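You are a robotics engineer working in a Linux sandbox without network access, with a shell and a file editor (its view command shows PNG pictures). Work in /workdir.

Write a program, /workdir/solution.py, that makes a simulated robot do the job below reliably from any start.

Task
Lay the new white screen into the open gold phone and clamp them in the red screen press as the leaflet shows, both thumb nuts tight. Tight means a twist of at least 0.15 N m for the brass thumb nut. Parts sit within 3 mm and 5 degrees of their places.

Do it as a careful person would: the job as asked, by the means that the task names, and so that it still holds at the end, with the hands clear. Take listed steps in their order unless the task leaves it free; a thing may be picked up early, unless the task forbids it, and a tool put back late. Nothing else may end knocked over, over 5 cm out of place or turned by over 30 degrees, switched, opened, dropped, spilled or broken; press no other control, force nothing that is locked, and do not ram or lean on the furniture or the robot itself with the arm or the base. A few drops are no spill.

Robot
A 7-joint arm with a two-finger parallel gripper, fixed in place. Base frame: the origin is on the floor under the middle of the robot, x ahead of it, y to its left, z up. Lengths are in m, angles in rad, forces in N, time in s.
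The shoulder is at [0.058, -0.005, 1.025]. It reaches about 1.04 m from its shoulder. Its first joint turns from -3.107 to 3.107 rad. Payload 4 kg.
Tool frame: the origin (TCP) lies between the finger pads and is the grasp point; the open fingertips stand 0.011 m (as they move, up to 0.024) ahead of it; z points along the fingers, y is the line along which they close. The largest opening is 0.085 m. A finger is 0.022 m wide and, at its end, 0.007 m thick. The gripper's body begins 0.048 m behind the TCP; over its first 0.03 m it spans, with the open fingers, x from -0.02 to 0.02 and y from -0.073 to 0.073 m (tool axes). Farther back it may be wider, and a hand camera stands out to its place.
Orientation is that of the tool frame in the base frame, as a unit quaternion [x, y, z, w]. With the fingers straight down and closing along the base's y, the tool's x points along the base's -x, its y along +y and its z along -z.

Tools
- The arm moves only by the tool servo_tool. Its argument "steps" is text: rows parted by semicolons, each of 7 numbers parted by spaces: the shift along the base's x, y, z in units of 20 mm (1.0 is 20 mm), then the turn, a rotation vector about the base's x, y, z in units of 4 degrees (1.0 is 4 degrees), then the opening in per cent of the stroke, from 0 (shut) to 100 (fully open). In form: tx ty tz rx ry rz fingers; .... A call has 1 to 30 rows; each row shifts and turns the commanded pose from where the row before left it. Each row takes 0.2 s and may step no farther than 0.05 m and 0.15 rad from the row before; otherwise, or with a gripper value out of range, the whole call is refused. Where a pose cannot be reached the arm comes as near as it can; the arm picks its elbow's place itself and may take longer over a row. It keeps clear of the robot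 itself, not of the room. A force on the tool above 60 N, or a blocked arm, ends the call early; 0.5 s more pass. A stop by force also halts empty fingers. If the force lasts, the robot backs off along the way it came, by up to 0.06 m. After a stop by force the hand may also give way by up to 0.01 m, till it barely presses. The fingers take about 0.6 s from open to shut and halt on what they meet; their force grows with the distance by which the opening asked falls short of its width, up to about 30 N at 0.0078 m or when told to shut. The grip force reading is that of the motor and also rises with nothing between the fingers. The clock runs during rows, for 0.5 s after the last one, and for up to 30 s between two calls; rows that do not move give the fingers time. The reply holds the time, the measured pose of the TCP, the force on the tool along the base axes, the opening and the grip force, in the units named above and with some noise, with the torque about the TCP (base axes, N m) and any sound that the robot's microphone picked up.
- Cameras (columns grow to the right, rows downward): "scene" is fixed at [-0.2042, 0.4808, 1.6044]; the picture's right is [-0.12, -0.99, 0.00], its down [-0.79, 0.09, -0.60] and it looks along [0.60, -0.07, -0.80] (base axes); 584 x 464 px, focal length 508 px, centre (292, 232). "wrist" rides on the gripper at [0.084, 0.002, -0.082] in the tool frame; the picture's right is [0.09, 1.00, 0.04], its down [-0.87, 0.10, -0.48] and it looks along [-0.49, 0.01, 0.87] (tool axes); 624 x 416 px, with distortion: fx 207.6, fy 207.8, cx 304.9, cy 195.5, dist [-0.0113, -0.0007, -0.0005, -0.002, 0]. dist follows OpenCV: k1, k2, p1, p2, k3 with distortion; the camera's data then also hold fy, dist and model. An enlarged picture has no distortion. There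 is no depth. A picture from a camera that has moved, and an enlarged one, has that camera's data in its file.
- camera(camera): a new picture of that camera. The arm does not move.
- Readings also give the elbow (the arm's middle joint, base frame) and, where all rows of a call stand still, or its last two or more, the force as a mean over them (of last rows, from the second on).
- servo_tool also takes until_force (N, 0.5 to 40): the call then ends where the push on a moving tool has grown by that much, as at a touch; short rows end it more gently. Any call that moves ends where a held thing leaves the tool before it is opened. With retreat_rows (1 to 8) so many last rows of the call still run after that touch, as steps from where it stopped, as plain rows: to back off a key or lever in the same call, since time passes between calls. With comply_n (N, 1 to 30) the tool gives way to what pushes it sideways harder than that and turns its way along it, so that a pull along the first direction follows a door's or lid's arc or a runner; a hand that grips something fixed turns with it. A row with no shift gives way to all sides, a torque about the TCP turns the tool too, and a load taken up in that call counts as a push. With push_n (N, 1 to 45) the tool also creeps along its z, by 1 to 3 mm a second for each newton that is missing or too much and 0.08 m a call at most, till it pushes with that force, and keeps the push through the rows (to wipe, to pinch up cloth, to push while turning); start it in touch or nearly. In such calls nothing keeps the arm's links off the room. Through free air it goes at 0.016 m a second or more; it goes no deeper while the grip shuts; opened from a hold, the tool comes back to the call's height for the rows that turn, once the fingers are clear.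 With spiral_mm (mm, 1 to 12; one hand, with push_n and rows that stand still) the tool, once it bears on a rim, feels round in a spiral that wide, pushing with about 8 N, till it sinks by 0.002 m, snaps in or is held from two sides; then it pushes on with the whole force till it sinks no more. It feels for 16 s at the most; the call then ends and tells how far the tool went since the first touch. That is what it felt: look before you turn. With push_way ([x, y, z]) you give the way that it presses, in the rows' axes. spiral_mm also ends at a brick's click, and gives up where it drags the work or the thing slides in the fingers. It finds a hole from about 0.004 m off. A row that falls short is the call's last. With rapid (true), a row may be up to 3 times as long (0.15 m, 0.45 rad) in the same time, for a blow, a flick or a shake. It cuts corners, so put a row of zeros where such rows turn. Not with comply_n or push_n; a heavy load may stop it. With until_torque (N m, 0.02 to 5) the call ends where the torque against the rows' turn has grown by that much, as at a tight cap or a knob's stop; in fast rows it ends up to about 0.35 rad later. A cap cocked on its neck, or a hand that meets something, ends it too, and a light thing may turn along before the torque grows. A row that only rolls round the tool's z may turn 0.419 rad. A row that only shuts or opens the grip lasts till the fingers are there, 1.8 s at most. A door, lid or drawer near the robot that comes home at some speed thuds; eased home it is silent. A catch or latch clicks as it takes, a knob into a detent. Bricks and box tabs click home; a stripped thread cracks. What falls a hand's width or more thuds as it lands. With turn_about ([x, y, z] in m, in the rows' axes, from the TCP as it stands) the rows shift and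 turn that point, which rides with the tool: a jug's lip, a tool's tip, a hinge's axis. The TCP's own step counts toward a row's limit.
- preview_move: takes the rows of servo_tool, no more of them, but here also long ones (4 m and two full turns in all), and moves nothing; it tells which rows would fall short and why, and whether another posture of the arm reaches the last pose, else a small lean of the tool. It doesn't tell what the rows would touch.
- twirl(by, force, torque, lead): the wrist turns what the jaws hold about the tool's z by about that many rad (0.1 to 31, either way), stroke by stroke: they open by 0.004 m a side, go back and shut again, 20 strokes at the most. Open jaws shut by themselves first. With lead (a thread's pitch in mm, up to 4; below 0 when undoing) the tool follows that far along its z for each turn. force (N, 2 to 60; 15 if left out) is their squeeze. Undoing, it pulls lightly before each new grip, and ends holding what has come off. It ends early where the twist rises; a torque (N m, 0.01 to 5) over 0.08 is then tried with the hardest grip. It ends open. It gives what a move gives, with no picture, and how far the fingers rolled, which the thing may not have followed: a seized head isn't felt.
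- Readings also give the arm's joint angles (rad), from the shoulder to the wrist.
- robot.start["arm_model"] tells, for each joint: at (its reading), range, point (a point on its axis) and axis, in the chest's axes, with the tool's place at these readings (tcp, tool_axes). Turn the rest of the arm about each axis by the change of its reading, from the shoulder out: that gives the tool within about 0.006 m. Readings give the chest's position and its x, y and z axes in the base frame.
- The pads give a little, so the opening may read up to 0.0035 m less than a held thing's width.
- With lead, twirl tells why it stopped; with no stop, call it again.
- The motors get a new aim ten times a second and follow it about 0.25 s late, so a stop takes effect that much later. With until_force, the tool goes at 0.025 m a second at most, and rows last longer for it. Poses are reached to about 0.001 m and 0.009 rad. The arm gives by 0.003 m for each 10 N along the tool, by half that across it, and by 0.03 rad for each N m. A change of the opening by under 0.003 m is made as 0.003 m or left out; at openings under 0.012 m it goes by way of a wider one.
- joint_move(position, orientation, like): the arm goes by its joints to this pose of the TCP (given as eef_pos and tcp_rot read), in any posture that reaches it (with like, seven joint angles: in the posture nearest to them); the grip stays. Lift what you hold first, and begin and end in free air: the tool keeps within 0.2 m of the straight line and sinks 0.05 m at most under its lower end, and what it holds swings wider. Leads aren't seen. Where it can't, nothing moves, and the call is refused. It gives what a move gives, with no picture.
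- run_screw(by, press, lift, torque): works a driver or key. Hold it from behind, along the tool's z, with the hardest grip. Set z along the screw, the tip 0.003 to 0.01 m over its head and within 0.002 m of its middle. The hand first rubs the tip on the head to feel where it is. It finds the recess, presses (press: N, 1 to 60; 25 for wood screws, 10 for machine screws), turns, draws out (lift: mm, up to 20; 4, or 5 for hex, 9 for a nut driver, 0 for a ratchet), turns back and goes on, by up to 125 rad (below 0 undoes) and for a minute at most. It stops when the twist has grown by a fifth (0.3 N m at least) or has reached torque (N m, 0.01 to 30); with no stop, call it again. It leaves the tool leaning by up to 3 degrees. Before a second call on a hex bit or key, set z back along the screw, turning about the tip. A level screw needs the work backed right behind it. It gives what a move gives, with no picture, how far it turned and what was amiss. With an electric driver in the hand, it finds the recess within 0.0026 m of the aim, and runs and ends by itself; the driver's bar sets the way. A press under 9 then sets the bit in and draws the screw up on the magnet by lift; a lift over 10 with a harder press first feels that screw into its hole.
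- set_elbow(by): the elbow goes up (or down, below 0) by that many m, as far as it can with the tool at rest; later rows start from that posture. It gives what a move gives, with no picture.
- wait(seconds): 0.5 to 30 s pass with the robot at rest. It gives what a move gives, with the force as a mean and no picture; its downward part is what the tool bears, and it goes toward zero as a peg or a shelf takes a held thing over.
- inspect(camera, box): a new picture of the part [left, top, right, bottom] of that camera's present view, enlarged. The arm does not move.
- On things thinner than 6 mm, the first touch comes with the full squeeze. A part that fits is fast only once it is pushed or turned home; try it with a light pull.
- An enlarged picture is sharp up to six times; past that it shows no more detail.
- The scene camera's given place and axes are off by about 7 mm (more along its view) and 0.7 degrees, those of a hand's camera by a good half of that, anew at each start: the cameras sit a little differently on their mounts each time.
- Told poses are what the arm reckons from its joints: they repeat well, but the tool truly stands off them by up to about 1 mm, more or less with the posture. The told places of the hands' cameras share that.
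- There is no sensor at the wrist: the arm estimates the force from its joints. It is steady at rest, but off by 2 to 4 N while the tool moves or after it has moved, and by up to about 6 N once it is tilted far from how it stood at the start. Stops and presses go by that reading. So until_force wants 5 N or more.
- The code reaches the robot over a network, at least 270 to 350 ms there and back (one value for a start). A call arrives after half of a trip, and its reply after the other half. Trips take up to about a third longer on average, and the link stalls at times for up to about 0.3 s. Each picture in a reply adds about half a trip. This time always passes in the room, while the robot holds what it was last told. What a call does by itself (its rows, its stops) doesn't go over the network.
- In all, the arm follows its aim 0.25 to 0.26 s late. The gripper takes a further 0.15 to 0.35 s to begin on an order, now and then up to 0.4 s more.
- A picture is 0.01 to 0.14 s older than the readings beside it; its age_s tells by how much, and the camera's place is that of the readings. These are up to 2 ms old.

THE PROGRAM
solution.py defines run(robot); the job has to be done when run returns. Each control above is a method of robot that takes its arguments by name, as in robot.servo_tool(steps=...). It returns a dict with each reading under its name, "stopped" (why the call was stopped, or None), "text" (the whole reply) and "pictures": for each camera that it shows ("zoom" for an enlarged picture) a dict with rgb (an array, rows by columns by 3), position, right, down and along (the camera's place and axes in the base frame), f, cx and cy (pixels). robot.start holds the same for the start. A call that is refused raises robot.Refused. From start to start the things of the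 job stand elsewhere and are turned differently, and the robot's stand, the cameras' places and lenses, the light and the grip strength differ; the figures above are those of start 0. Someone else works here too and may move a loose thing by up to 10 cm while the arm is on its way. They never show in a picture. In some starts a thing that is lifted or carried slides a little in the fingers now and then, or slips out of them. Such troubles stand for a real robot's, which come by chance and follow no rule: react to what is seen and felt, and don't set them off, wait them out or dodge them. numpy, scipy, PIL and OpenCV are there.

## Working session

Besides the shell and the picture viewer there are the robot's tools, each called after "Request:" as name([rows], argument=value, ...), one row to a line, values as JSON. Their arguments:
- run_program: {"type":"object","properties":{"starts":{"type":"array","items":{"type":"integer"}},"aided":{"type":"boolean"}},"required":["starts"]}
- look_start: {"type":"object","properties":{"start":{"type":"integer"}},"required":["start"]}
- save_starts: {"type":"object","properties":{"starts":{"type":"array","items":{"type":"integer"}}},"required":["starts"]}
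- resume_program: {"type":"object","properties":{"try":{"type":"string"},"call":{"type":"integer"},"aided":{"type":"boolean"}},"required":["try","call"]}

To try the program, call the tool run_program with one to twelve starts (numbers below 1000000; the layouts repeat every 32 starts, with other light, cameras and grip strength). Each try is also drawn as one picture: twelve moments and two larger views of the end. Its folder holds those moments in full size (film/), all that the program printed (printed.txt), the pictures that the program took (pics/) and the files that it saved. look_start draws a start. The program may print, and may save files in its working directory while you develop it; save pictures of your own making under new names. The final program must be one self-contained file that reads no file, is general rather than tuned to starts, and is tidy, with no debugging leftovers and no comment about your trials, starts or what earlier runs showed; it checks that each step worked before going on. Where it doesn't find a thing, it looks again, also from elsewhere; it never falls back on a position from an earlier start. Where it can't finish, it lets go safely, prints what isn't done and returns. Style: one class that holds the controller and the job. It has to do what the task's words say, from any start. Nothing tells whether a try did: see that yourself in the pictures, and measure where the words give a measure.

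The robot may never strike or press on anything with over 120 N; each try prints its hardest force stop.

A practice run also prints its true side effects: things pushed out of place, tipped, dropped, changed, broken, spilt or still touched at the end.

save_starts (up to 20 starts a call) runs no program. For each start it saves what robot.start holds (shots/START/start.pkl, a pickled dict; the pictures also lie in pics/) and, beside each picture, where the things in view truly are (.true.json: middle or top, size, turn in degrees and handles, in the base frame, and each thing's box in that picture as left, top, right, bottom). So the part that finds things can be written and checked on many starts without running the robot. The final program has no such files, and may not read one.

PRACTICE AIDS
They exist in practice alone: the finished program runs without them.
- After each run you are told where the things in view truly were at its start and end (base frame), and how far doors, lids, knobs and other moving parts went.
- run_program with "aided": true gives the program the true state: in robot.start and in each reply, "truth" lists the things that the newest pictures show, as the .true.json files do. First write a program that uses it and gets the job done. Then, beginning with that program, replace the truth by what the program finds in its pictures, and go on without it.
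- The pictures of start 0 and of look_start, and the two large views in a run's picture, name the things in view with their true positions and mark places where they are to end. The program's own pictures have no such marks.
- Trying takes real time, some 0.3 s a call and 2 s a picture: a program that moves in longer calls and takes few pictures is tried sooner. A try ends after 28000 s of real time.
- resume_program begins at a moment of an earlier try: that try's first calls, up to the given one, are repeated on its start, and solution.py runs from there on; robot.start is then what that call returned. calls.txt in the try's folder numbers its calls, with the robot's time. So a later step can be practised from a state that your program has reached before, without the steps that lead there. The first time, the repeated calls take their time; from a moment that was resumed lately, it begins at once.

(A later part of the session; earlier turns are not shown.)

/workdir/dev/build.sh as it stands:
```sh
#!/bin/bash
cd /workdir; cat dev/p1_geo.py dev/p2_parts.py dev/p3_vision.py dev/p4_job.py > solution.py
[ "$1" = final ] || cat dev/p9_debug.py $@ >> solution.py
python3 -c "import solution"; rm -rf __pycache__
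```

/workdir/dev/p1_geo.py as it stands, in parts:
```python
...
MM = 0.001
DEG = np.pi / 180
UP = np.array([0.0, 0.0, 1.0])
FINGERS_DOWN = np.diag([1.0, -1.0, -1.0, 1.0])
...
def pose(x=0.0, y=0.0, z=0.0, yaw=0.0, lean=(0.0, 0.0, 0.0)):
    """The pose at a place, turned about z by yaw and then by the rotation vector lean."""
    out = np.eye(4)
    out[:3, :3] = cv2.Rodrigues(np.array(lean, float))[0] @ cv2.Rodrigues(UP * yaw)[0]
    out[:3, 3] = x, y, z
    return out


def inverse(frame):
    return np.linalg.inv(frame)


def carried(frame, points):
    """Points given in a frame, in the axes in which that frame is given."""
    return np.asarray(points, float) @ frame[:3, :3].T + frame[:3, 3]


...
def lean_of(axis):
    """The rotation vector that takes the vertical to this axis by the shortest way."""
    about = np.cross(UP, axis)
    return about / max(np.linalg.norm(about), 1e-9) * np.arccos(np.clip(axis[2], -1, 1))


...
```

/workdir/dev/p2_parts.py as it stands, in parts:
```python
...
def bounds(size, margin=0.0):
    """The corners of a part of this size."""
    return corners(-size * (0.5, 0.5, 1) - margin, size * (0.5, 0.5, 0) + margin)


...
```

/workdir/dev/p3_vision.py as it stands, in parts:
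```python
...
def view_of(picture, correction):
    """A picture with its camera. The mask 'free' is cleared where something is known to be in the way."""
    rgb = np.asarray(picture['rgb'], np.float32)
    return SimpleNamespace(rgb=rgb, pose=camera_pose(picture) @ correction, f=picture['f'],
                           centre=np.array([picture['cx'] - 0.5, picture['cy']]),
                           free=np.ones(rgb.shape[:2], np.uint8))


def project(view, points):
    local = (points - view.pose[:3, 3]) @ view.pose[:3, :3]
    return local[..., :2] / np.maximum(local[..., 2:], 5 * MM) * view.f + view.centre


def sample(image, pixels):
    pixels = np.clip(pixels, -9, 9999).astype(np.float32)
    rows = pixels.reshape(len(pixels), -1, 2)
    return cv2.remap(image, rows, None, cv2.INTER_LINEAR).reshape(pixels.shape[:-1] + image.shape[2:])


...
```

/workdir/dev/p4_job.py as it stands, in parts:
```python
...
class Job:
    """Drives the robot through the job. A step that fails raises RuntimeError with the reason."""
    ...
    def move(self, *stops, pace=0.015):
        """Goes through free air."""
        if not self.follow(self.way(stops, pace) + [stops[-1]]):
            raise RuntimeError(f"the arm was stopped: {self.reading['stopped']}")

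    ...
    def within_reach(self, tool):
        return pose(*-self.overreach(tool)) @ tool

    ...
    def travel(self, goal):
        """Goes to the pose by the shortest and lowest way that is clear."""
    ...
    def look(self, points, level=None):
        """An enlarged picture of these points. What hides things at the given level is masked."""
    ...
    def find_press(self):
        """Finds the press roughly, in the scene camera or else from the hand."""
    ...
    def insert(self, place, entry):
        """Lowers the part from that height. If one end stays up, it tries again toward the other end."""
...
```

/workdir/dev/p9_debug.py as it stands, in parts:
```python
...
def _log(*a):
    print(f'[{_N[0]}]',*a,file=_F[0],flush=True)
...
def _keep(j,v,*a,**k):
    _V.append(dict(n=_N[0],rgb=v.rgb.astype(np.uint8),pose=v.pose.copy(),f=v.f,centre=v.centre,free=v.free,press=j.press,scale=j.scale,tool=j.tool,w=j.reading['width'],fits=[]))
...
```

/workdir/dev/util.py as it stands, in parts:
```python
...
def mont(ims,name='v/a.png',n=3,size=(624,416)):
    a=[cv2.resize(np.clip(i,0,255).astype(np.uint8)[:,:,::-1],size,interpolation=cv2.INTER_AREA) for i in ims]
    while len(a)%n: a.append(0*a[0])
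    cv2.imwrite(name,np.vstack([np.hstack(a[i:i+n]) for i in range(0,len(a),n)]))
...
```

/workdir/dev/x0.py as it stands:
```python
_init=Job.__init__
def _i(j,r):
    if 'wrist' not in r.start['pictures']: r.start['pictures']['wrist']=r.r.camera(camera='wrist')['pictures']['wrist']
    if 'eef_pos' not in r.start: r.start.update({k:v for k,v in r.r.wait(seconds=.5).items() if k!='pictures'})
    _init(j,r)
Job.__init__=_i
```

```bash
cd /workdir && cat > dev/x1.py <<'E'
def _x(j):
    j.find_press()
    for x,y in ((0.25,0.0),(0.38,0.0)):
        camera=j.press@pose(x,y,0.4,lean=(20*DEG,0,0))@FINGERS_DOWN
        j.travel(j.within_reach(camera@inverse(j.mount)))
        j.look(carried(j.press@pose(.38,.17,.16),bounds(np.array([.26,.26,.18]))))
    T=j.robot.camera(camera='wrist')['truth']
    _log([(t['name'][:12],(carried(inverse(j.press),t['centre'])*1e3).round().tolist(),t.get('size')) for t in T if 'centre' in t and ('bottle' in t['name'] or 'nut' in t['name'])])
Job.run=_x
E
dev/build.sh dev/x0.py dev/x1.py
```

```text
(no output)
```

Request:
run_program(starts=[13,14,17,22], aided=true)

```text
start 13: the program ran to its end; ended at 10 s after 6 calls; force stops 0; side effects: none; picture: runs/022_start13/film.png
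truly, at the start (base frame, m): green silicone mould middle [0.387, 0.486, 0.772], turned 39.0 degrees; open gold phone middle [0.628, 0.193, 0.77], turned 62.0 degrees; new white screen middle [0.286, 0.615, 0.768], turned -145.0 degrees; blue foam pad middle [0.562, 0.262, 0.771], turned 31.0 degrees; silver pressure plate middle [0.33, 0.551, 0.77], turned -154.0 degrees; yellow cross bar middle [0.426, 0.341, 0.771], turned 140.0 degrees; white washer middle [0.693, 0.165, 0.769], turned -49.0 degrees; white washer middle [0.718, 0.131, 0.769], turned 120.0 degrees; brass thumb nut middle [0.697, -0.002, 0.761], turned 141.0 degrees; brass thumb nut middle [0.824, 0.139, 0.761], turned -90.0 degrees; long black board middle [0.481, 0.37, 0.761], turned -51.0 degrees; red screen press middle [0.503, 0.387, 0.794], turned -51.0 degrees; leaflet middle [0.607, 0.516, 0.887], turned -51.0 degrees
truly, at the end (base frame, m): green silicone mould middle [0.387, 0.486, 0.772], turned 39.0 degrees; open gold phone middle [0.628, 0.193, 0.77], turned 62.0 degrees; blue foam pad middle [0.562, 0.262, 0.771], turned 31.0 degrees; silver pressure plate middle [0.33, 0.551, 0.77], turned -154.0 degrees; yellow cross bar middle [0.426, 0.341, 0.771], turned 140.0 degrees; white washer middle [0.693, 0.165, 0.769], turned -49.0 degrees; white washer middle [0.718, 0.131, 0.769], turned 120.0 degrees; brass thumb nut middle [0.697, -0.002, 0.761], turned 141.0 degrees; brass thumb nut middle [0.824, 0.139, 0.761], turned -90.0 degrees; water bottle cap middle [0.942, 0.229, 0.921], turned -72.0 degrees; water bottle middle [0.942, 0.229, 0.84], turned -72.0 degrees; screen cloth middle [0.826, 0.298, 0.755], its own corners [[0.719, 0.307, 0.755], [0.814, 0.195, 0.755],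 [0.929, 0.287, 0.755], [0.833, 0.4, 0.755]], 100% lying open

start 14: the program ran to its end; ended at 11 s after 6 calls; force stops 0; side effects: none; picture: runs/022_start14/film.png
truly, at the start (base frame, m): green silicone mould middle [0.603, 0.262, 0.786], turned 6.0 degrees; open gold phone middle [0.632, -0.059, 0.785], turned -176.0 degrees; new white screen middle [0.579, 0.436, 0.782], turned 173.0 degrees; blue foam pad middle [0.662, -0.14, 0.785], turned -177.0 degrees; silver pressure plate middle [0.596, 0.349, 0.784], turned -177.0 degrees; yellow cross bar middle [0.564, 0.099, 0.785], turned -84.0 degrees; white washer middle [0.693, -0.198, 0.783], turned 101.0 degrees; white washer middle [0.698, -0.238, 0.783], turned 112.0 degrees; brass thumb nut middle [0.789, -0.279, 0.775], turned -35.0 degrees; brass thumb nut middle [0.59, -0.211, 0.781], turned 25.0 degrees; long black board middle [0.62, 0.105, 0.774], turned -84.0 degrees
truly, at the end (base frame, m): green silicone mould middle [0.603, 0.262, 0.786], turned 6.0 degrees; open gold phone middle [0.632, -0.059, 0.785], turned -176.0 degrees; new white screen middle [0.579, 0.436, 0.782], turned 173.0 degrees; blue foam pad middle [0.662, -0.14, 0.785], turned -177.0 degrees; silver pressure plate middle [0.596, 0.349, 0.784], turned -177.0 degrees; yellow cross bar middle [0.564, 0.099, 0.785], turned -84.0 degrees; white washer middle [0.693, -0.198, 0.783], turned 101.0 degrees; white washer middle [0.698, -0.238, 0.783], turned 112.0 degrees; brass thumb nut middle [0.789, -0.279, 0.775], turned -35.0 degrees; brass thumb nut middle [0.59, -0.211, 0.781], turned 25.0 degrees; water bottle cap middle [0.898, -0.283, 0.935], turned -93.0 degrees; water bottle middle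 [0.898, -0.283, 0.854], turned -93.0 degrees; screen cloth middle [0.873, -0.14, 0.769], its own corners [[0.788, -0.075, 0.769], [0.808, -0.221, 0.769], [0.954, -0.204, 0.769], [0.934, -0.058, 0.769]], 100% lying open; ultrasonic bath start key middle [0.999, -0.231, 0.816], slid to -0.0 (shut 0.0, open 0.001); UV lamp start key middle [0.951, -0.001, 0.845], slid to -0.0 (shut 0.0, open 0.001); ultrasonic bath lid middle [1.077, -0.18, 0.892], turned to -0.0 degrees (shut 0.0, open 105.0)
truly, parts that move: UV lamp start key slides from 0 (shut) to 1 (open) mm: -0 at the start, -0 to -0 on the way, -0 at the end; ultrasonic bath start key slides from 0 (shut) to 1 (open) mm: -0 at the start, -0 to -0 on the way, -0 at the end; ultrasonic bath lid turns from 0 (shut) to 105 (open) degrees: -0 at the start, -0 to -0 on the way, -0 at the end

start 17: the program ran to its end; ended at 11 s after 6 calls; force stops 0; side effects: none; picture: runs/022_start17/film.png
truly, at the start (base frame, m): green silicone mould middle [0.31, 0.569, 0.779], turned 48.0 degrees; open gold phone middle [0.592, 0.299, 0.778], turned 45.0 degrees; new white screen middle [0.182, 0.68, 0.776], turned 20.0 degrees; blue foam pad middle [0.531, 0.354, 0.779], turned -119.0 degrees; silver pressure plate middle [0.249, 0.623, 0.777], turned -139.0 degrees; yellow cross bar middle [0.383, 0.425, 0.779], turned -42.0 degrees; white washer middle [0.665, 0.301, 0.777], turned -47.0 degrees; white washer middle [0.698, 0.27, 0.777], turned -26.0 degrees; brass thumb nut middle [0.639, 0.207, 0.775], turned 169.0 degrees; brass thumb nut middle [0.808, 0.274, 0.769], turned 82.0 degrees; long black board middle [0.422, 0.468, 0.768], turned -42.0 degrees; red screen press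 middle [0.441, 0.49, 0.806], turned -42.0 degrees
truly, at the end (base frame, m): green silicone mould middle [0.31, 0.569, 0.779], turned 48.0 degrees; open gold phone middle [0.592, 0.299, 0.778], turned 45.0 degrees; new white screen middle [0.182, 0.68, 0.776], turned 20.0 degrees; blue foam pad middle [0.531, 0.354, 0.779], turned -119.0 degrees; silver pressure plate middle [0.249, 0.623, 0.777], turned -139.0 degrees; yellow cross bar middle [0.383, 0.425, 0.779], turned -42.0 degrees; white washer middle [0.665, 0.301, 0.777], turned -47.0 degrees; white washer middle [0.698, 0.27, 0.777], turned -26.0 degrees; brass thumb nut middle [0.639, 0.207, 0.775], turned 169.0 degrees; brass thumb nut middle [0.808, 0.274, 0.769], turned 82.0 degrees; water bottle cap middle [0.853, 0.34, 0.929], turned -17.0 degrees; water bottle middle [0.853, 0.34, 0.848], turned -17.0 degrees; screen cloth middle [0.774, 0.452, 0.763], its own corners [[0.666, 0.445, 0.763], [0.779, 0.349, 0.763], [0.877, 0.458, 0.763], [0.765, 0.554, 0.763]], 100% lying open; ultrasonic bath start key middle [0.935, 0.478, 0.81], slid to -0.0 (shut 0.0, open 0.001); UV lamp start key middle [0.784, 0.628, 0.843], slid to -0.0 (shut 0.0, open 0.001); ultrasonic bath lid middle [0.971, 0.563, 0.886], turned to -0.0 degrees (shut 0.0, open 105.0)
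truly, parts that move: ultrasonic bath start key slides from 0 (shut) to 1 (open) mm: -0 at the start, -0 to -0 on the way, -0 at the end; UV lamp start key slides from 0 (shut) to 1 (open) mm: -0 at the start, -0 to -0 on the way, -0 at the end; ultrasonic bath lid turns from 0 (shut) to 105 (open) degrees: -0 at the start, -0 to -0 on the way, -0 at the end

start 22: the program ran to its end; ended at 10 s after 6 calls; force stops 0; side effects: none; picture: runs/022_start22/film.png
truly, at the start (base frame, m): green silicone mould middle [0.274, 0.476, 0.786], turned 51.0 degrees; open gold phone middle [0.21, 0.536, 0.785], turned -111.0 degrees; new white screen middle [0.139, 0.581, 0.783], turned 67.0 degrees; blue foam pad middle [0.511, 0.296, 0.786], turned 64.0 degrees; silver pressure plate middle [0.582, 0.227, 0.785], turned -137.0 degrees; yellow cross bar middle [0.379, 0.319, 0.786], turned 133.0 degrees; white washer middle [0.655, 0.212, 0.784], turned -45.0 degrees; white washer middle [0.689, 0.184, 0.784], turned -47.0 degrees; brass thumb nut middle [0.741, 0.246, 0.776], turned 103.0 degrees; brass thumb nut middle [0.792, 0.211, 0.776], turned -68.0 degrees; long black board middle [0.395, 0.377, 0.776], turned -39.0 degrees; red screen press middle [0.413, 0.399, 0.81], turned -39.0 degrees
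truly, at the end (base frame, m): green silicone mould middle [0.274, 0.476, 0.786], turned 51.0 degrees; open gold phone middle [0.21, 0.536, 0.785], turned -111.0 degrees; new white screen middle [0.139, 0.581, 0.783], turned 67.0 degrees; blue foam pad middle [0.511, 0.296, 0.786], turned 64.0 degrees; silver pressure plate middle [0.582, 0.227, 0.785], turned -137.0 degrees; yellow cross bar middle [0.379, 0.319, 0.786], turned 133.0 degrees; white washer middle [0.655, 0.212, 0.784], turned -45.0 degrees; white washer middle [0.689, 0.184, 0.784], turned -47.0 degrees; brass thumb nut middle [0.741, 0.246, 0.776], turned 103.0 degrees; brass thumb nut middle [0.792, 0.211, 0.776], turned -68.0 degrees; water bottle cap middle [0.862, 0.301, 0.936], turned -35.0 degrees; water bottle middle [0.862, 0.301, 0.855], turned -35.0 degrees; screen cloth middle [0.747, 0.377, 0.77], its own corners [[0.641, 0.364, 0.77], [0.757, 0.274, 0.77], [0.85, 0.387, 0.77], [0.734, 0.478, 0.77]], 100% lying open; ultrasonic bath start key middle [0.922, 0.454, 0.813], slid to -0.0 (shut 0.0, open 0.001)
truly, parts that move: ultrasonic bath start key slides from 0 (shut) to 1 (open) mm: -0 at the start, -0 to -0 on the way, -0 at the end
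```

```bash
cd /workdir && for s in 13 14 17 22; do grep -h 'bottle' runs/022_start$s/dbg.txt; done; cat > /tmp/m.py <<'E'
import sys; sys.path.insert(0,'/workdir/dev')
from util import *
ims=[]
for s in (14,17,22):
    for d in pickle.load(open(f'runs/022_start{s}/views.pkl','rb')): ims.append(d['rgb'])
mont(ims,n=3,size=(500,400))
E
python3 /tmp/m.py
```

```text
[6] [('brass thumb ', [405.0, -69.0, -19.0], [0.026, 0.026, 0.013]), ('brass thumb ', [372.0, 118.0, -19.0], [0.026, 0.026, 0.013]), ('water bottle', [374.0, 266.0, 141.0], [0.038, 0.037, 0.016]), ('water bottle', [374.0, 266.0, 60.0], [0.068, 0.068, 0.172])]
[6] [('brass thumb ', [422.0, 83.0, -5.0], [0.029, 0.029, 0.015]), ('brass thumb ', [334.0, -107.0, 1.0], [0.029, 0.029, 0.015]), ('water bottle', [437.0, 191.0, 155.0], [0.038, 0.037, 0.016]), ('water bottle', [437.0, 191.0, 74.0], [0.068, 0.068, 0.172])]
[6] [('brass thumb ', [350.0, -104.0, -5.0], [0.029, 0.029, 0.014]), ('brass thumb ', [436.0, 56.0, -11.0], [0.029, 0.029, 0.014]), ('water bottle', [428.0, 135.0, 149.0], [0.038, 0.037, 0.016]), ('water bottle', [428.0, 135.0, 68.0], [0.068, 0.068, 0.172])]
[6] [('brass thumb ', [358.0, 89.0, -4.0], [0.026, 0.026, 0.013]), ('brass thumb ', [419.0, 95.0, -4.0], [0.026, 0.026, 0.013]), ('water bottle', [415.0, 209.0, 156.0], [0.038, 0.037, 0.016]), ('water bottle', [415.0, 209.0, 75.0], [0.068, 0.068, 0.172])]
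```

View /workdir/v/a.png

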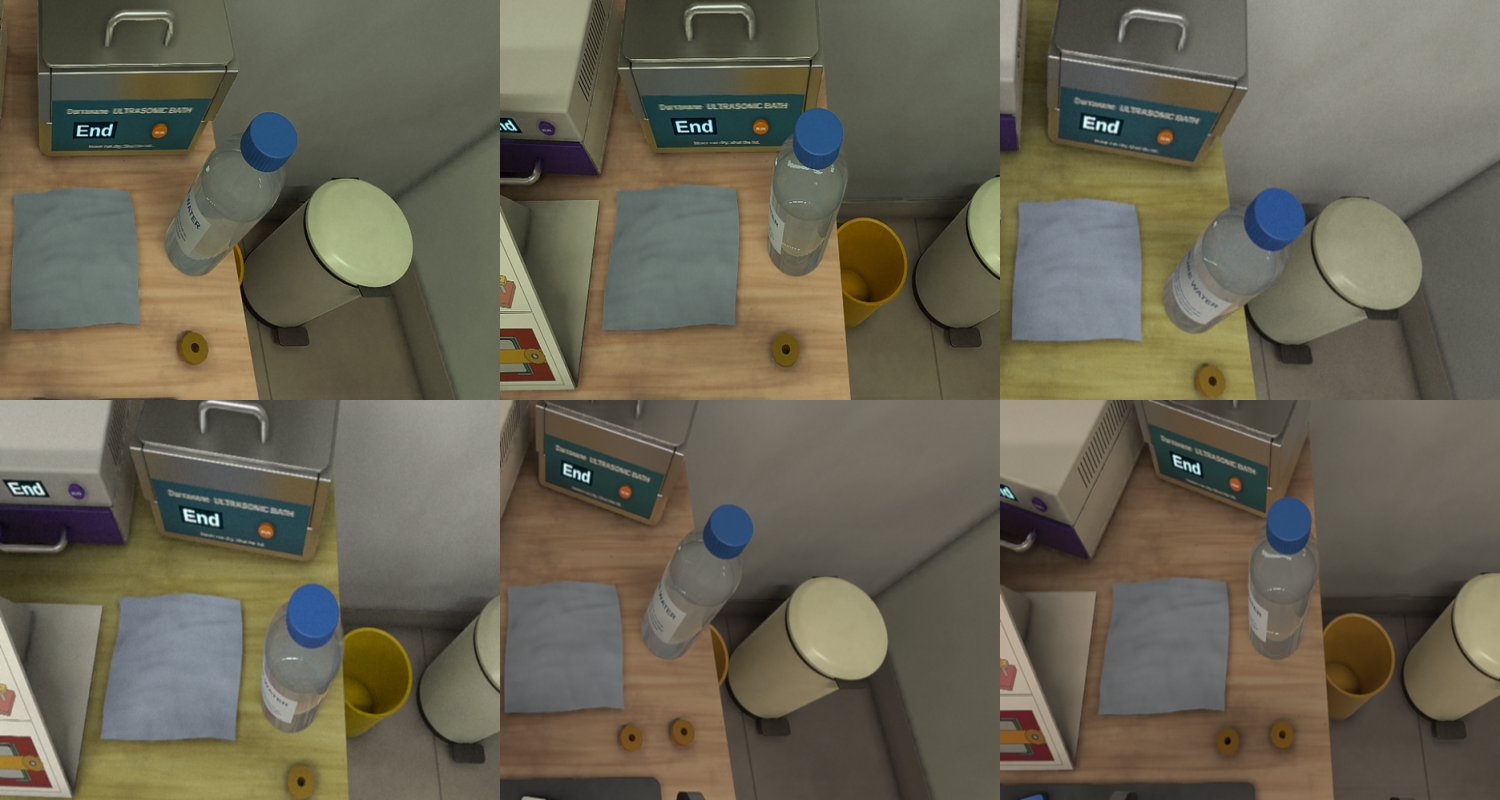

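```bash
cd /workdir && cat > dev/x1.py <<'E'
def _x(j):
    r=j.robot; sc=view_of(r.start['pictures']['scene'],np.eye(4)); j.press=np.eye(4)
    at=np.array([.35,.35,1.15]); d=at-sc.pose[:3,3]; d/=np.linalg.norm(d)
    up=UP-d*d[2]; up/=np.linalg.norm(up)
    for yaw in (0,90,150):
        T=pose(*at,np.arctan2(d[1],d[0])+yaw*DEG,lean_of(up))@FINGERS_DOWN
        j.opening=.04; j.move(T,pace=.03)
        c=project(sc,carried(j.tool,[0,0,-.1])); box=[int(x) for x in (c[0]-125,c[1]-100,c[0]+125,c[1]+100)]
        v=view_of(r.inspect(camera='scene',box=[max(0,x) for x in box])['pictures']['zoom'],np.eye(4)); _keep(j,v); _V[-1]['mount']=j.mount
Job.run=_x
E
dev/build.sh dev/x0.py dev/x1.py
```

```text
(no output)
```

Request:
run_program(starts=[17], aided=true)

```text
start 17: the program ran to its end; ended at 18 s after 7 calls; force stops 0; side effects: none; picture: runs/023_start17/film.png
truly, at the start (base frame, m): green silicone mould middle [0.31, 0.569, 0.779], turned 48.0 degrees; open gold phone middle [0.592, 0.299, 0.778], turned 45.0 degrees; new white screen middle [0.182, 0.68, 0.776], turned 20.0 degrees; blue foam pad middle [0.531, 0.354, 0.779], turned -119.0 degrees; silver pressure plate middle [0.249, 0.623, 0.777], turned -139.0 degrees; yellow cross bar middle [0.383, 0.425, 0.779], turned -42.0 degrees; white washer middle [0.665, 0.301, 0.777], turned -47.0 degrees; white washer middle [0.698, 0.27, 0.777], turned -26.0 degrees; brass thumb nut middle [0.639, 0.207, 0.775], turned 169.0 degrees; brass thumb nut middle [0.808, 0.274, 0.769], turned 82.0 degrees; long black board middle [0.422, 0.468, 0.768], turned -42.0 degrees; red screen press middle [0.441, 0.49, 0.806], turned -42.0 degrees
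truly, at the end (base frame, m): green silicone mould middle [0.31, 0.569, 0.779], turned 48.0 degrees; open gold phone middle [0.592, 0.299, 0.778], turned 45.0 degrees; new white screen middle [0.182, 0.68, 0.776], turned 20.0 degrees; blue foam pad middle [0.531, 0.354, 0.779], turned -119.0 degrees; silver pressure plate middle [0.249, 0.623, 0.777], turned -139.0 degrees; yellow cross bar middle [0.383, 0.425, 0.779], turned -42.0 degrees; white washer middle [0.665, 0.301, 0.777], turned -47.0 degrees; white washer middle [0.698, 0.27, 0.777], turned -26.0 degrees; brass thumb nut middle [0.639, 0.207, 0.775], turned 169.0 degrees; brass thumb nut middle [0.808, 0.274, 0.769], turned 82.0 degrees; long black board middle [0.422, 0.468, 0.768], turned -42.0 degrees; red screen press middle [0.441, 0.49, 0.806], turned -42.0 degrees; leaflet middle [0.523, 0.633, 0.895], turned -42.0 degrees
```

```bash
cd /workdir && cat > /tmp/m.py <<'E'
import sys; sys.path.insert(0,'/workdir/dev')
from util import *
ims=[]
for i,d in enumerate(pickle.load(open(f'runs/023_start17/views.pkl','rb'))):
    v=SimpleNamespace(**d); 
    # rectify on the plane through the tool axis facing the camera, 2.4 px/mm
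    z=d['tool'][:3,2]; e=d['tool'][:3,3]-v.pose[:3,3]; x=np.cross(z,e); x/=np.linalg.norm(x)
    X,Z=np.meshgrid(np.arange(-125,125,.5),np.arange(-220,40,.5))
    P=d['tool'][:3,3]+(X[...,None]*x+Z[...,None]*z)*MM
    im=(255*(sample(d['rgb'].astype(np.float32),project(v,P))/255)**.6).astype(np.uint8)
    for a in range(-120,121,20): cv2.line(im,(2*a+250,0),(2*a+250,520),(0,255,255) if a else (255,0,0),1); cv2.putText(im,str(a),(2*a+240,515),0,.35,(255,255,0))
    for a in range(-200,40,20): cv2.line(im,(0,2*a+440),(500,2*a+440),(0,255,255) if a else (255,0,0),1); cv2.putText(im,str(a),(0,2*a+438),0,.35,(255,255,0))
    ims.append(im); print(d['mount'][:3,3], x@d['tool'][:3,:3],np.linalg.norm(e))
mont(ims,n=3,size=(500,520))
E
python3 /tmp/m.py
```

```text
[ 0.08 -0.   -0.08] [ 0.  1. -0.] 0.7975987462377307
[ 0.08 -0.   -0.08] [-1. -0.  0.] 0.7973154331881455
[ 0.08 -0.   -0.08] [-0.5  -0.86  0.  ] 0.7977618253589226
```

View /workdir/v/a.png

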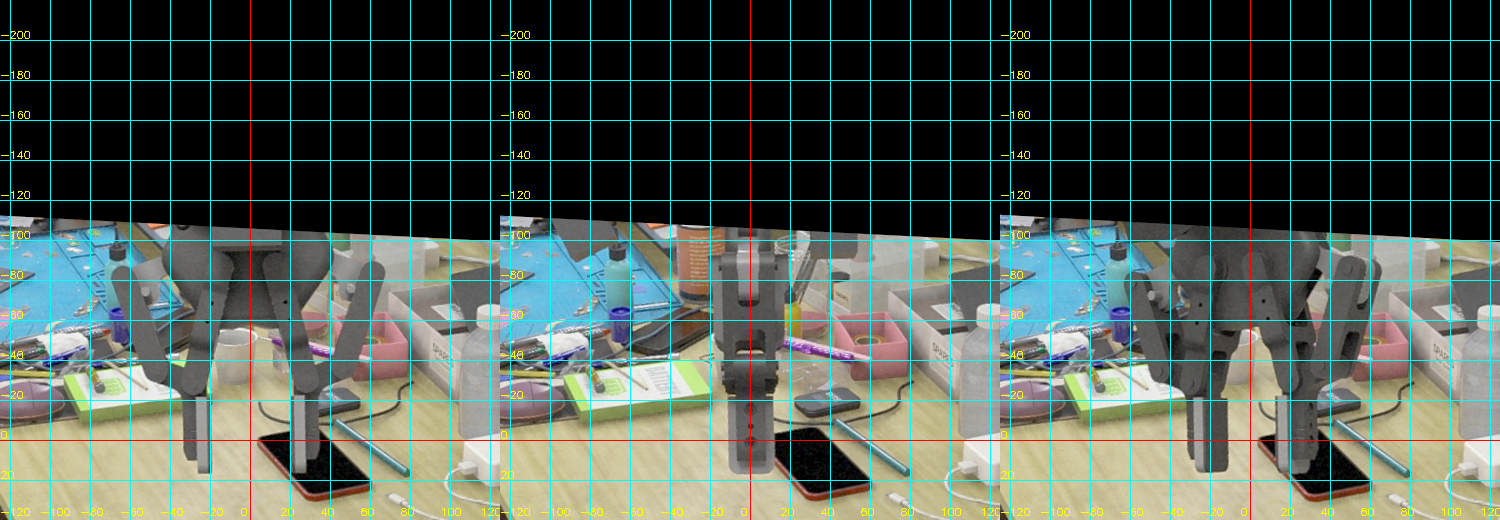

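```bash
cd /workdir && sed -i 's/at=np.array(\[.35,.35,1.15\])/at=np.array([.27,.37,.98])/' dev/x1.py && dev/build.sh dev/x0.py dev/x1.py
```

```text
(no output)
```

Request:
run_program(starts=[17], aided=true)

```text
start 17: the program ran to its end; ended at 18 s after 7 calls; force stops 0; side effects: none; picture: runs/024_start17/film.png
truly, at the start (base frame, m): green silicone mould middle [0.31, 0.569, 0.779], turned 48.0 degrees; open gold phone middle [0.592, 0.299, 0.778], turned 45.0 degrees; new white screen middle [0.182, 0.68, 0.776], turned 20.0 degrees; blue foam pad middle [0.531, 0.354, 0.779], turned -119.0 degrees; silver pressure plate middle [0.249, 0.623, 0.777], turned -139.0 degrees; yellow cross bar middle [0.383, 0.425, 0.779], turned -42.0 degrees; white washer middle [0.665, 0.301, 0.777], turned -47.0 degrees; white washer middle [0.698, 0.27, 0.777], turned -26.0 degrees; brass thumb nut middle [0.639, 0.207, 0.775], turned 169.0 degrees; brass thumb nut middle [0.808, 0.274, 0.769], turned 82.0 degrees; long black board middle [0.422, 0.468, 0.768], turned -42.0 degrees; red screen press middle [0.441, 0.49, 0.806], turned -42.0 degrees
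truly, at the end (base frame, m): green silicone mould middle [0.31, 0.569, 0.779], turned 48.0 degrees; open gold phone middle [0.592, 0.299, 0.778], turned 45.0 degrees; new white screen middle [0.182, 0.68, 0.776], turned 20.0 degrees; blue foam pad middle [0.531, 0.354, 0.779], turned -119.0 degrees; silver pressure plate middle [0.249, 0.623, 0.777], turned -139.0 degrees; yellow cross bar middle [0.383, 0.425, 0.779], turned -42.0 degrees; white washer middle [0.665, 0.301, 0.777], turned -47.0 degrees; white washer middle [0.698, 0.27, 0.777], turned -26.0 degrees; brass thumb nut middle [0.639, 0.207, 0.775], turned 169.0 degrees; brass thumb nut middle [0.808, 0.274, 0.769], turned 82.0 degrees; long black board middle [0.422, 0.468, 0.768], turned -42.0 degrees; red screen press middle [0.441, 0.49, 0.806], turned -42.0 degrees; leaflet middle [0.523, 0.633, 0.895], turned -42.0 degrees
```

```bash
cd /workdir && sed -i 's/023_start17/024_start17/' /tmp/m.py && python3 /tmp/m.py
```

```text
[ 0.08 -0.   -0.08] [-0.  1.  0.] 0.9299822417659384
[ 0.08 -0.   -0.08] [-1. -0.  0.] 0.9307095196676566
[ 0.08 -0.   -0.08] [-0.5  -0.86 -0.  ] 0.9300672556326236
```

View /workdir/v/a.png

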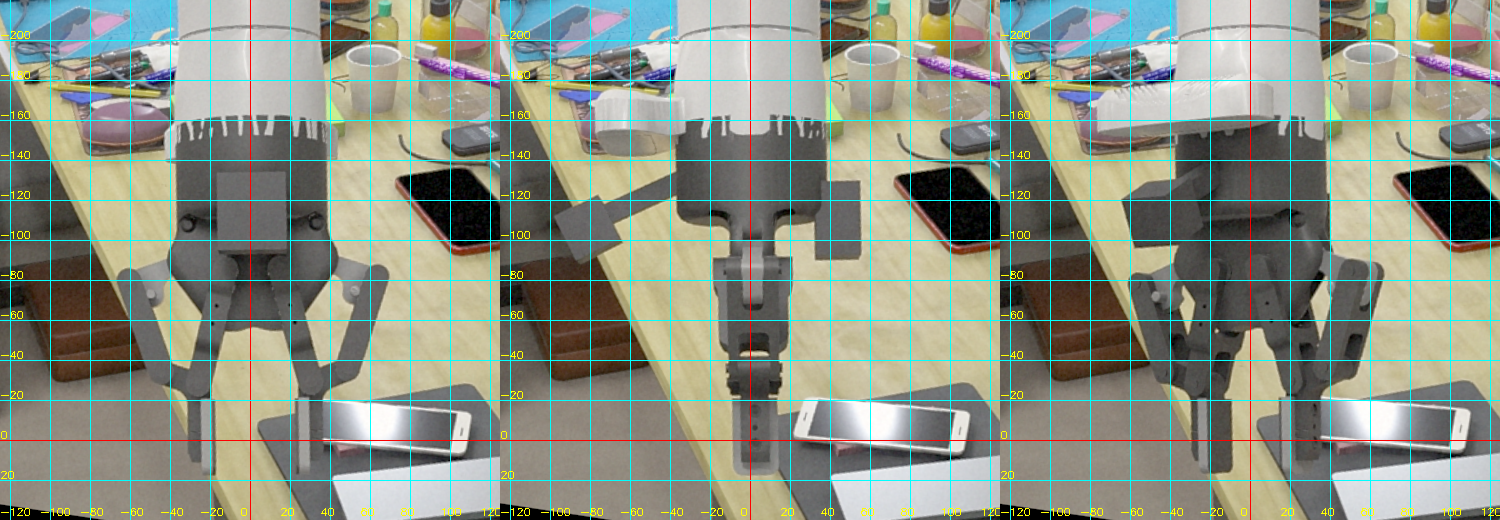

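```bash
cd /workdir && cat > /tmp/m.py <<'E'
import sys; sys.path.insert(0,'/workdir/dev')
from util import *
d=pickle.load(open('shots/17/start.pkl','rb')); p=d['pictures']['scene']; print(p['position'],p['along'])
v=pickle.load(open(f'runs/024_start17/views.pkl','rb'))[1]; print(v['pose'][:3,3],v['pose'][:3,2])
mont([np.array(p['rgb']),v['rgb']],n=2,size=(584,464))
E
python3 /tmp/m.py
```

```text
[ 0.68 -0.29  1.49] [-0.23  0.74 -0.63]
[ 0.68 -0.29  1.49] [-0.23  0.74 -0.63]
```

View /workdir/v/a.png

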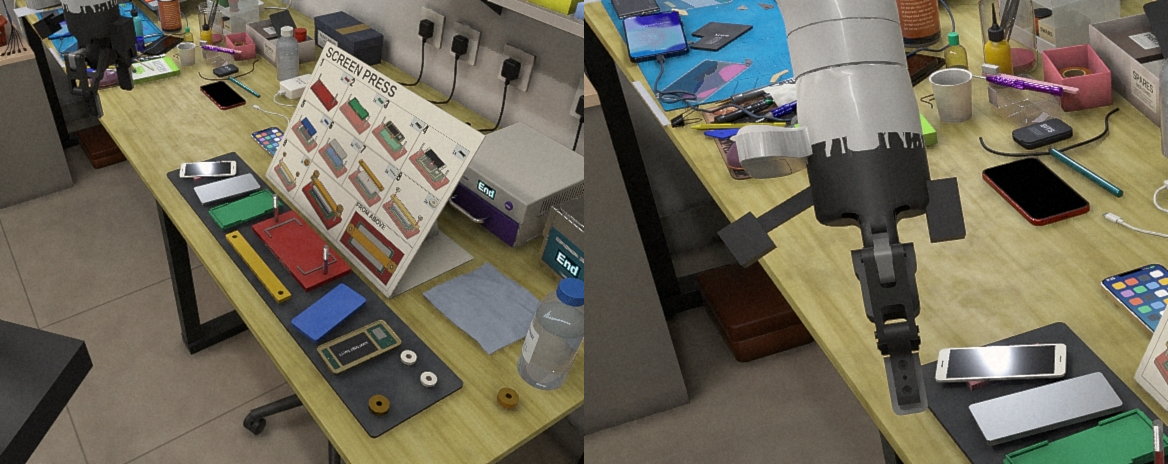

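```bash
cd /workdir && ls shots | sort -n | tr '\n' ' '; cat > /tmp/b.py <<'E'
import json,glob,numpy as np,os
for s in sorted(map(int,os.listdir('shots')),key=lambda s:(s%32,s)):
    T={}
    for f in glob.glob(f'shots/{s}/pics/*.true.json'):
        x=json.load(open(f)); x=x if isinstance(x,list) else x.get('things',x)
        for t in x:
            if 'centre' in t: T[t['name'],tuple(t['centre'])]=t
    o=[(t['name'][-6:],t['tilt']) for t in T.values() if t.get('tilt',0)>2 and t['name']!='leaflet']
    if o or s>31: print(s,s%32,o,[(t['centre'],t['size'][0]) for t in T.values() if 'nut' in t['name']])
E
echo; python3 /tmp/b.py
```

```text
0 1 2 3 4 5 6 7 8 9 10 11 12 13 14 15 16 17 18 19 20 21 22 23 24 25 26 27 28 29 30 31 
4 4 [('mb nut', 42)] [([0.674, 0.012, 0.779], 0.027), ([0.783, 0.191, 0.776], 0.027)]
9 9 [(' phone', 7), ('mb nut', 40)] [([0.707, 0.212, 0.777], 0.03), ([0.262, 0.322, 0.774], 0.03)]
10 10 [('mb nut', 3)] [([0.579, 0.097, 0.771], 0.027), ([0.74, 0.243, 0.771], 0.027)]
16 16 [(' phone', 90)] [([0.518, 0.201, 0.778], 0.028), ([0.63, 0.181, 0.772], 0.028)]
```

Request:
save_starts(starts=[36,41,48,49,68,73,80,81])

```text
shots/36: start.pkl, pics/000_scene.true.json, pics/000_wrist.true.json
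shots/41: start.pkl, pics/000_scene.true.json, pics/000_wrist.true.json
shots/48: start.pkl, pics/000_scene.true.json, pics/000_wrist.true.json
shots/49: start.pkl, pics/000_scene.true.json, pics/000_wrist.true.json
shots/68: start.pkl, pics/000_scene.true.json, pics/000_wrist.true.json
shots/73: start.pkl, pics/000_scene.true.json, pics/000_wrist.true.json
shots/80: start.pkl, pics/000_scene.true.json, pics/000_wrist.true.json
shots/81: start.pkl, pics/000_scene.true.json, pics/000_wrist.true.json
```

```bash
cd /workdir && sed -i "s/t\['name'\]\[-6:\]/t['name']/" /tmp/b.py; python3 /tmp/b.py
```

```text
4 4 [('brass thumb nut', 42)] [([0.674, 0.012, 0.779], 0.027), ([0.783, 0.191, 0.776], 0.027)]
36 4 [('brass thumb nut', 42)] [([0.674, 0.012, 0.779], 0.027), ([0.783, 0.191, 0.776], 0.027)]
68 4 [('brass thumb nut', 42)] [([0.674, 0.012, 0.779], 0.027), ([0.783, 0.192, 0.776], 0.027)]
9 9 [('open gold phone', 7), ('brass thumb nut', 40)] [([0.707, 0.212, 0.777], 0.03), ([0.262, 0.322, 0.774], 0.03)]
41 9 [('open gold phone', 7), ('brass thumb nut', 40)] [([0.707, 0.212, 0.777], 0.03), ([0.262, 0.322, 0.774], 0.03)]
73 9 [('open gold phone', 7), ('brass thumb nut', 40)] [([0.707, 0.212, 0.777], 0.03), ([0.262, 0.322, 0.774], 0.03)]
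10 10 [('brass thumb nut', 3)] [([0.579, 0.097, 0.771], 0.027), ([0.74, 0.243, 0.771], 0.027)]
16 16 [('white phone', 90)] [([0.518, 0.201, 0.778], 0.028), ([0.63, 0.181, 0.772], 0.028)]
48 16 [('white phone', 90)] [([0.518, 0.201, 0.778], 0.028), ([0.63, 0.181, 0.772], 0.028)]
80 16 [] [([0.518, 0.201, 0.778], 0.028), ([0.63, 0.181, 0.772], 0.028)]
49 17 [] [([0.639, 0.207, 0.775], 0.029), ([0.808, 0.274, 0.769], 0.029)]
81 17 [] [([0.639, 0.207, 0.775], 0.029), ([0.808, 0.274, 0.769], 0.029)]
```

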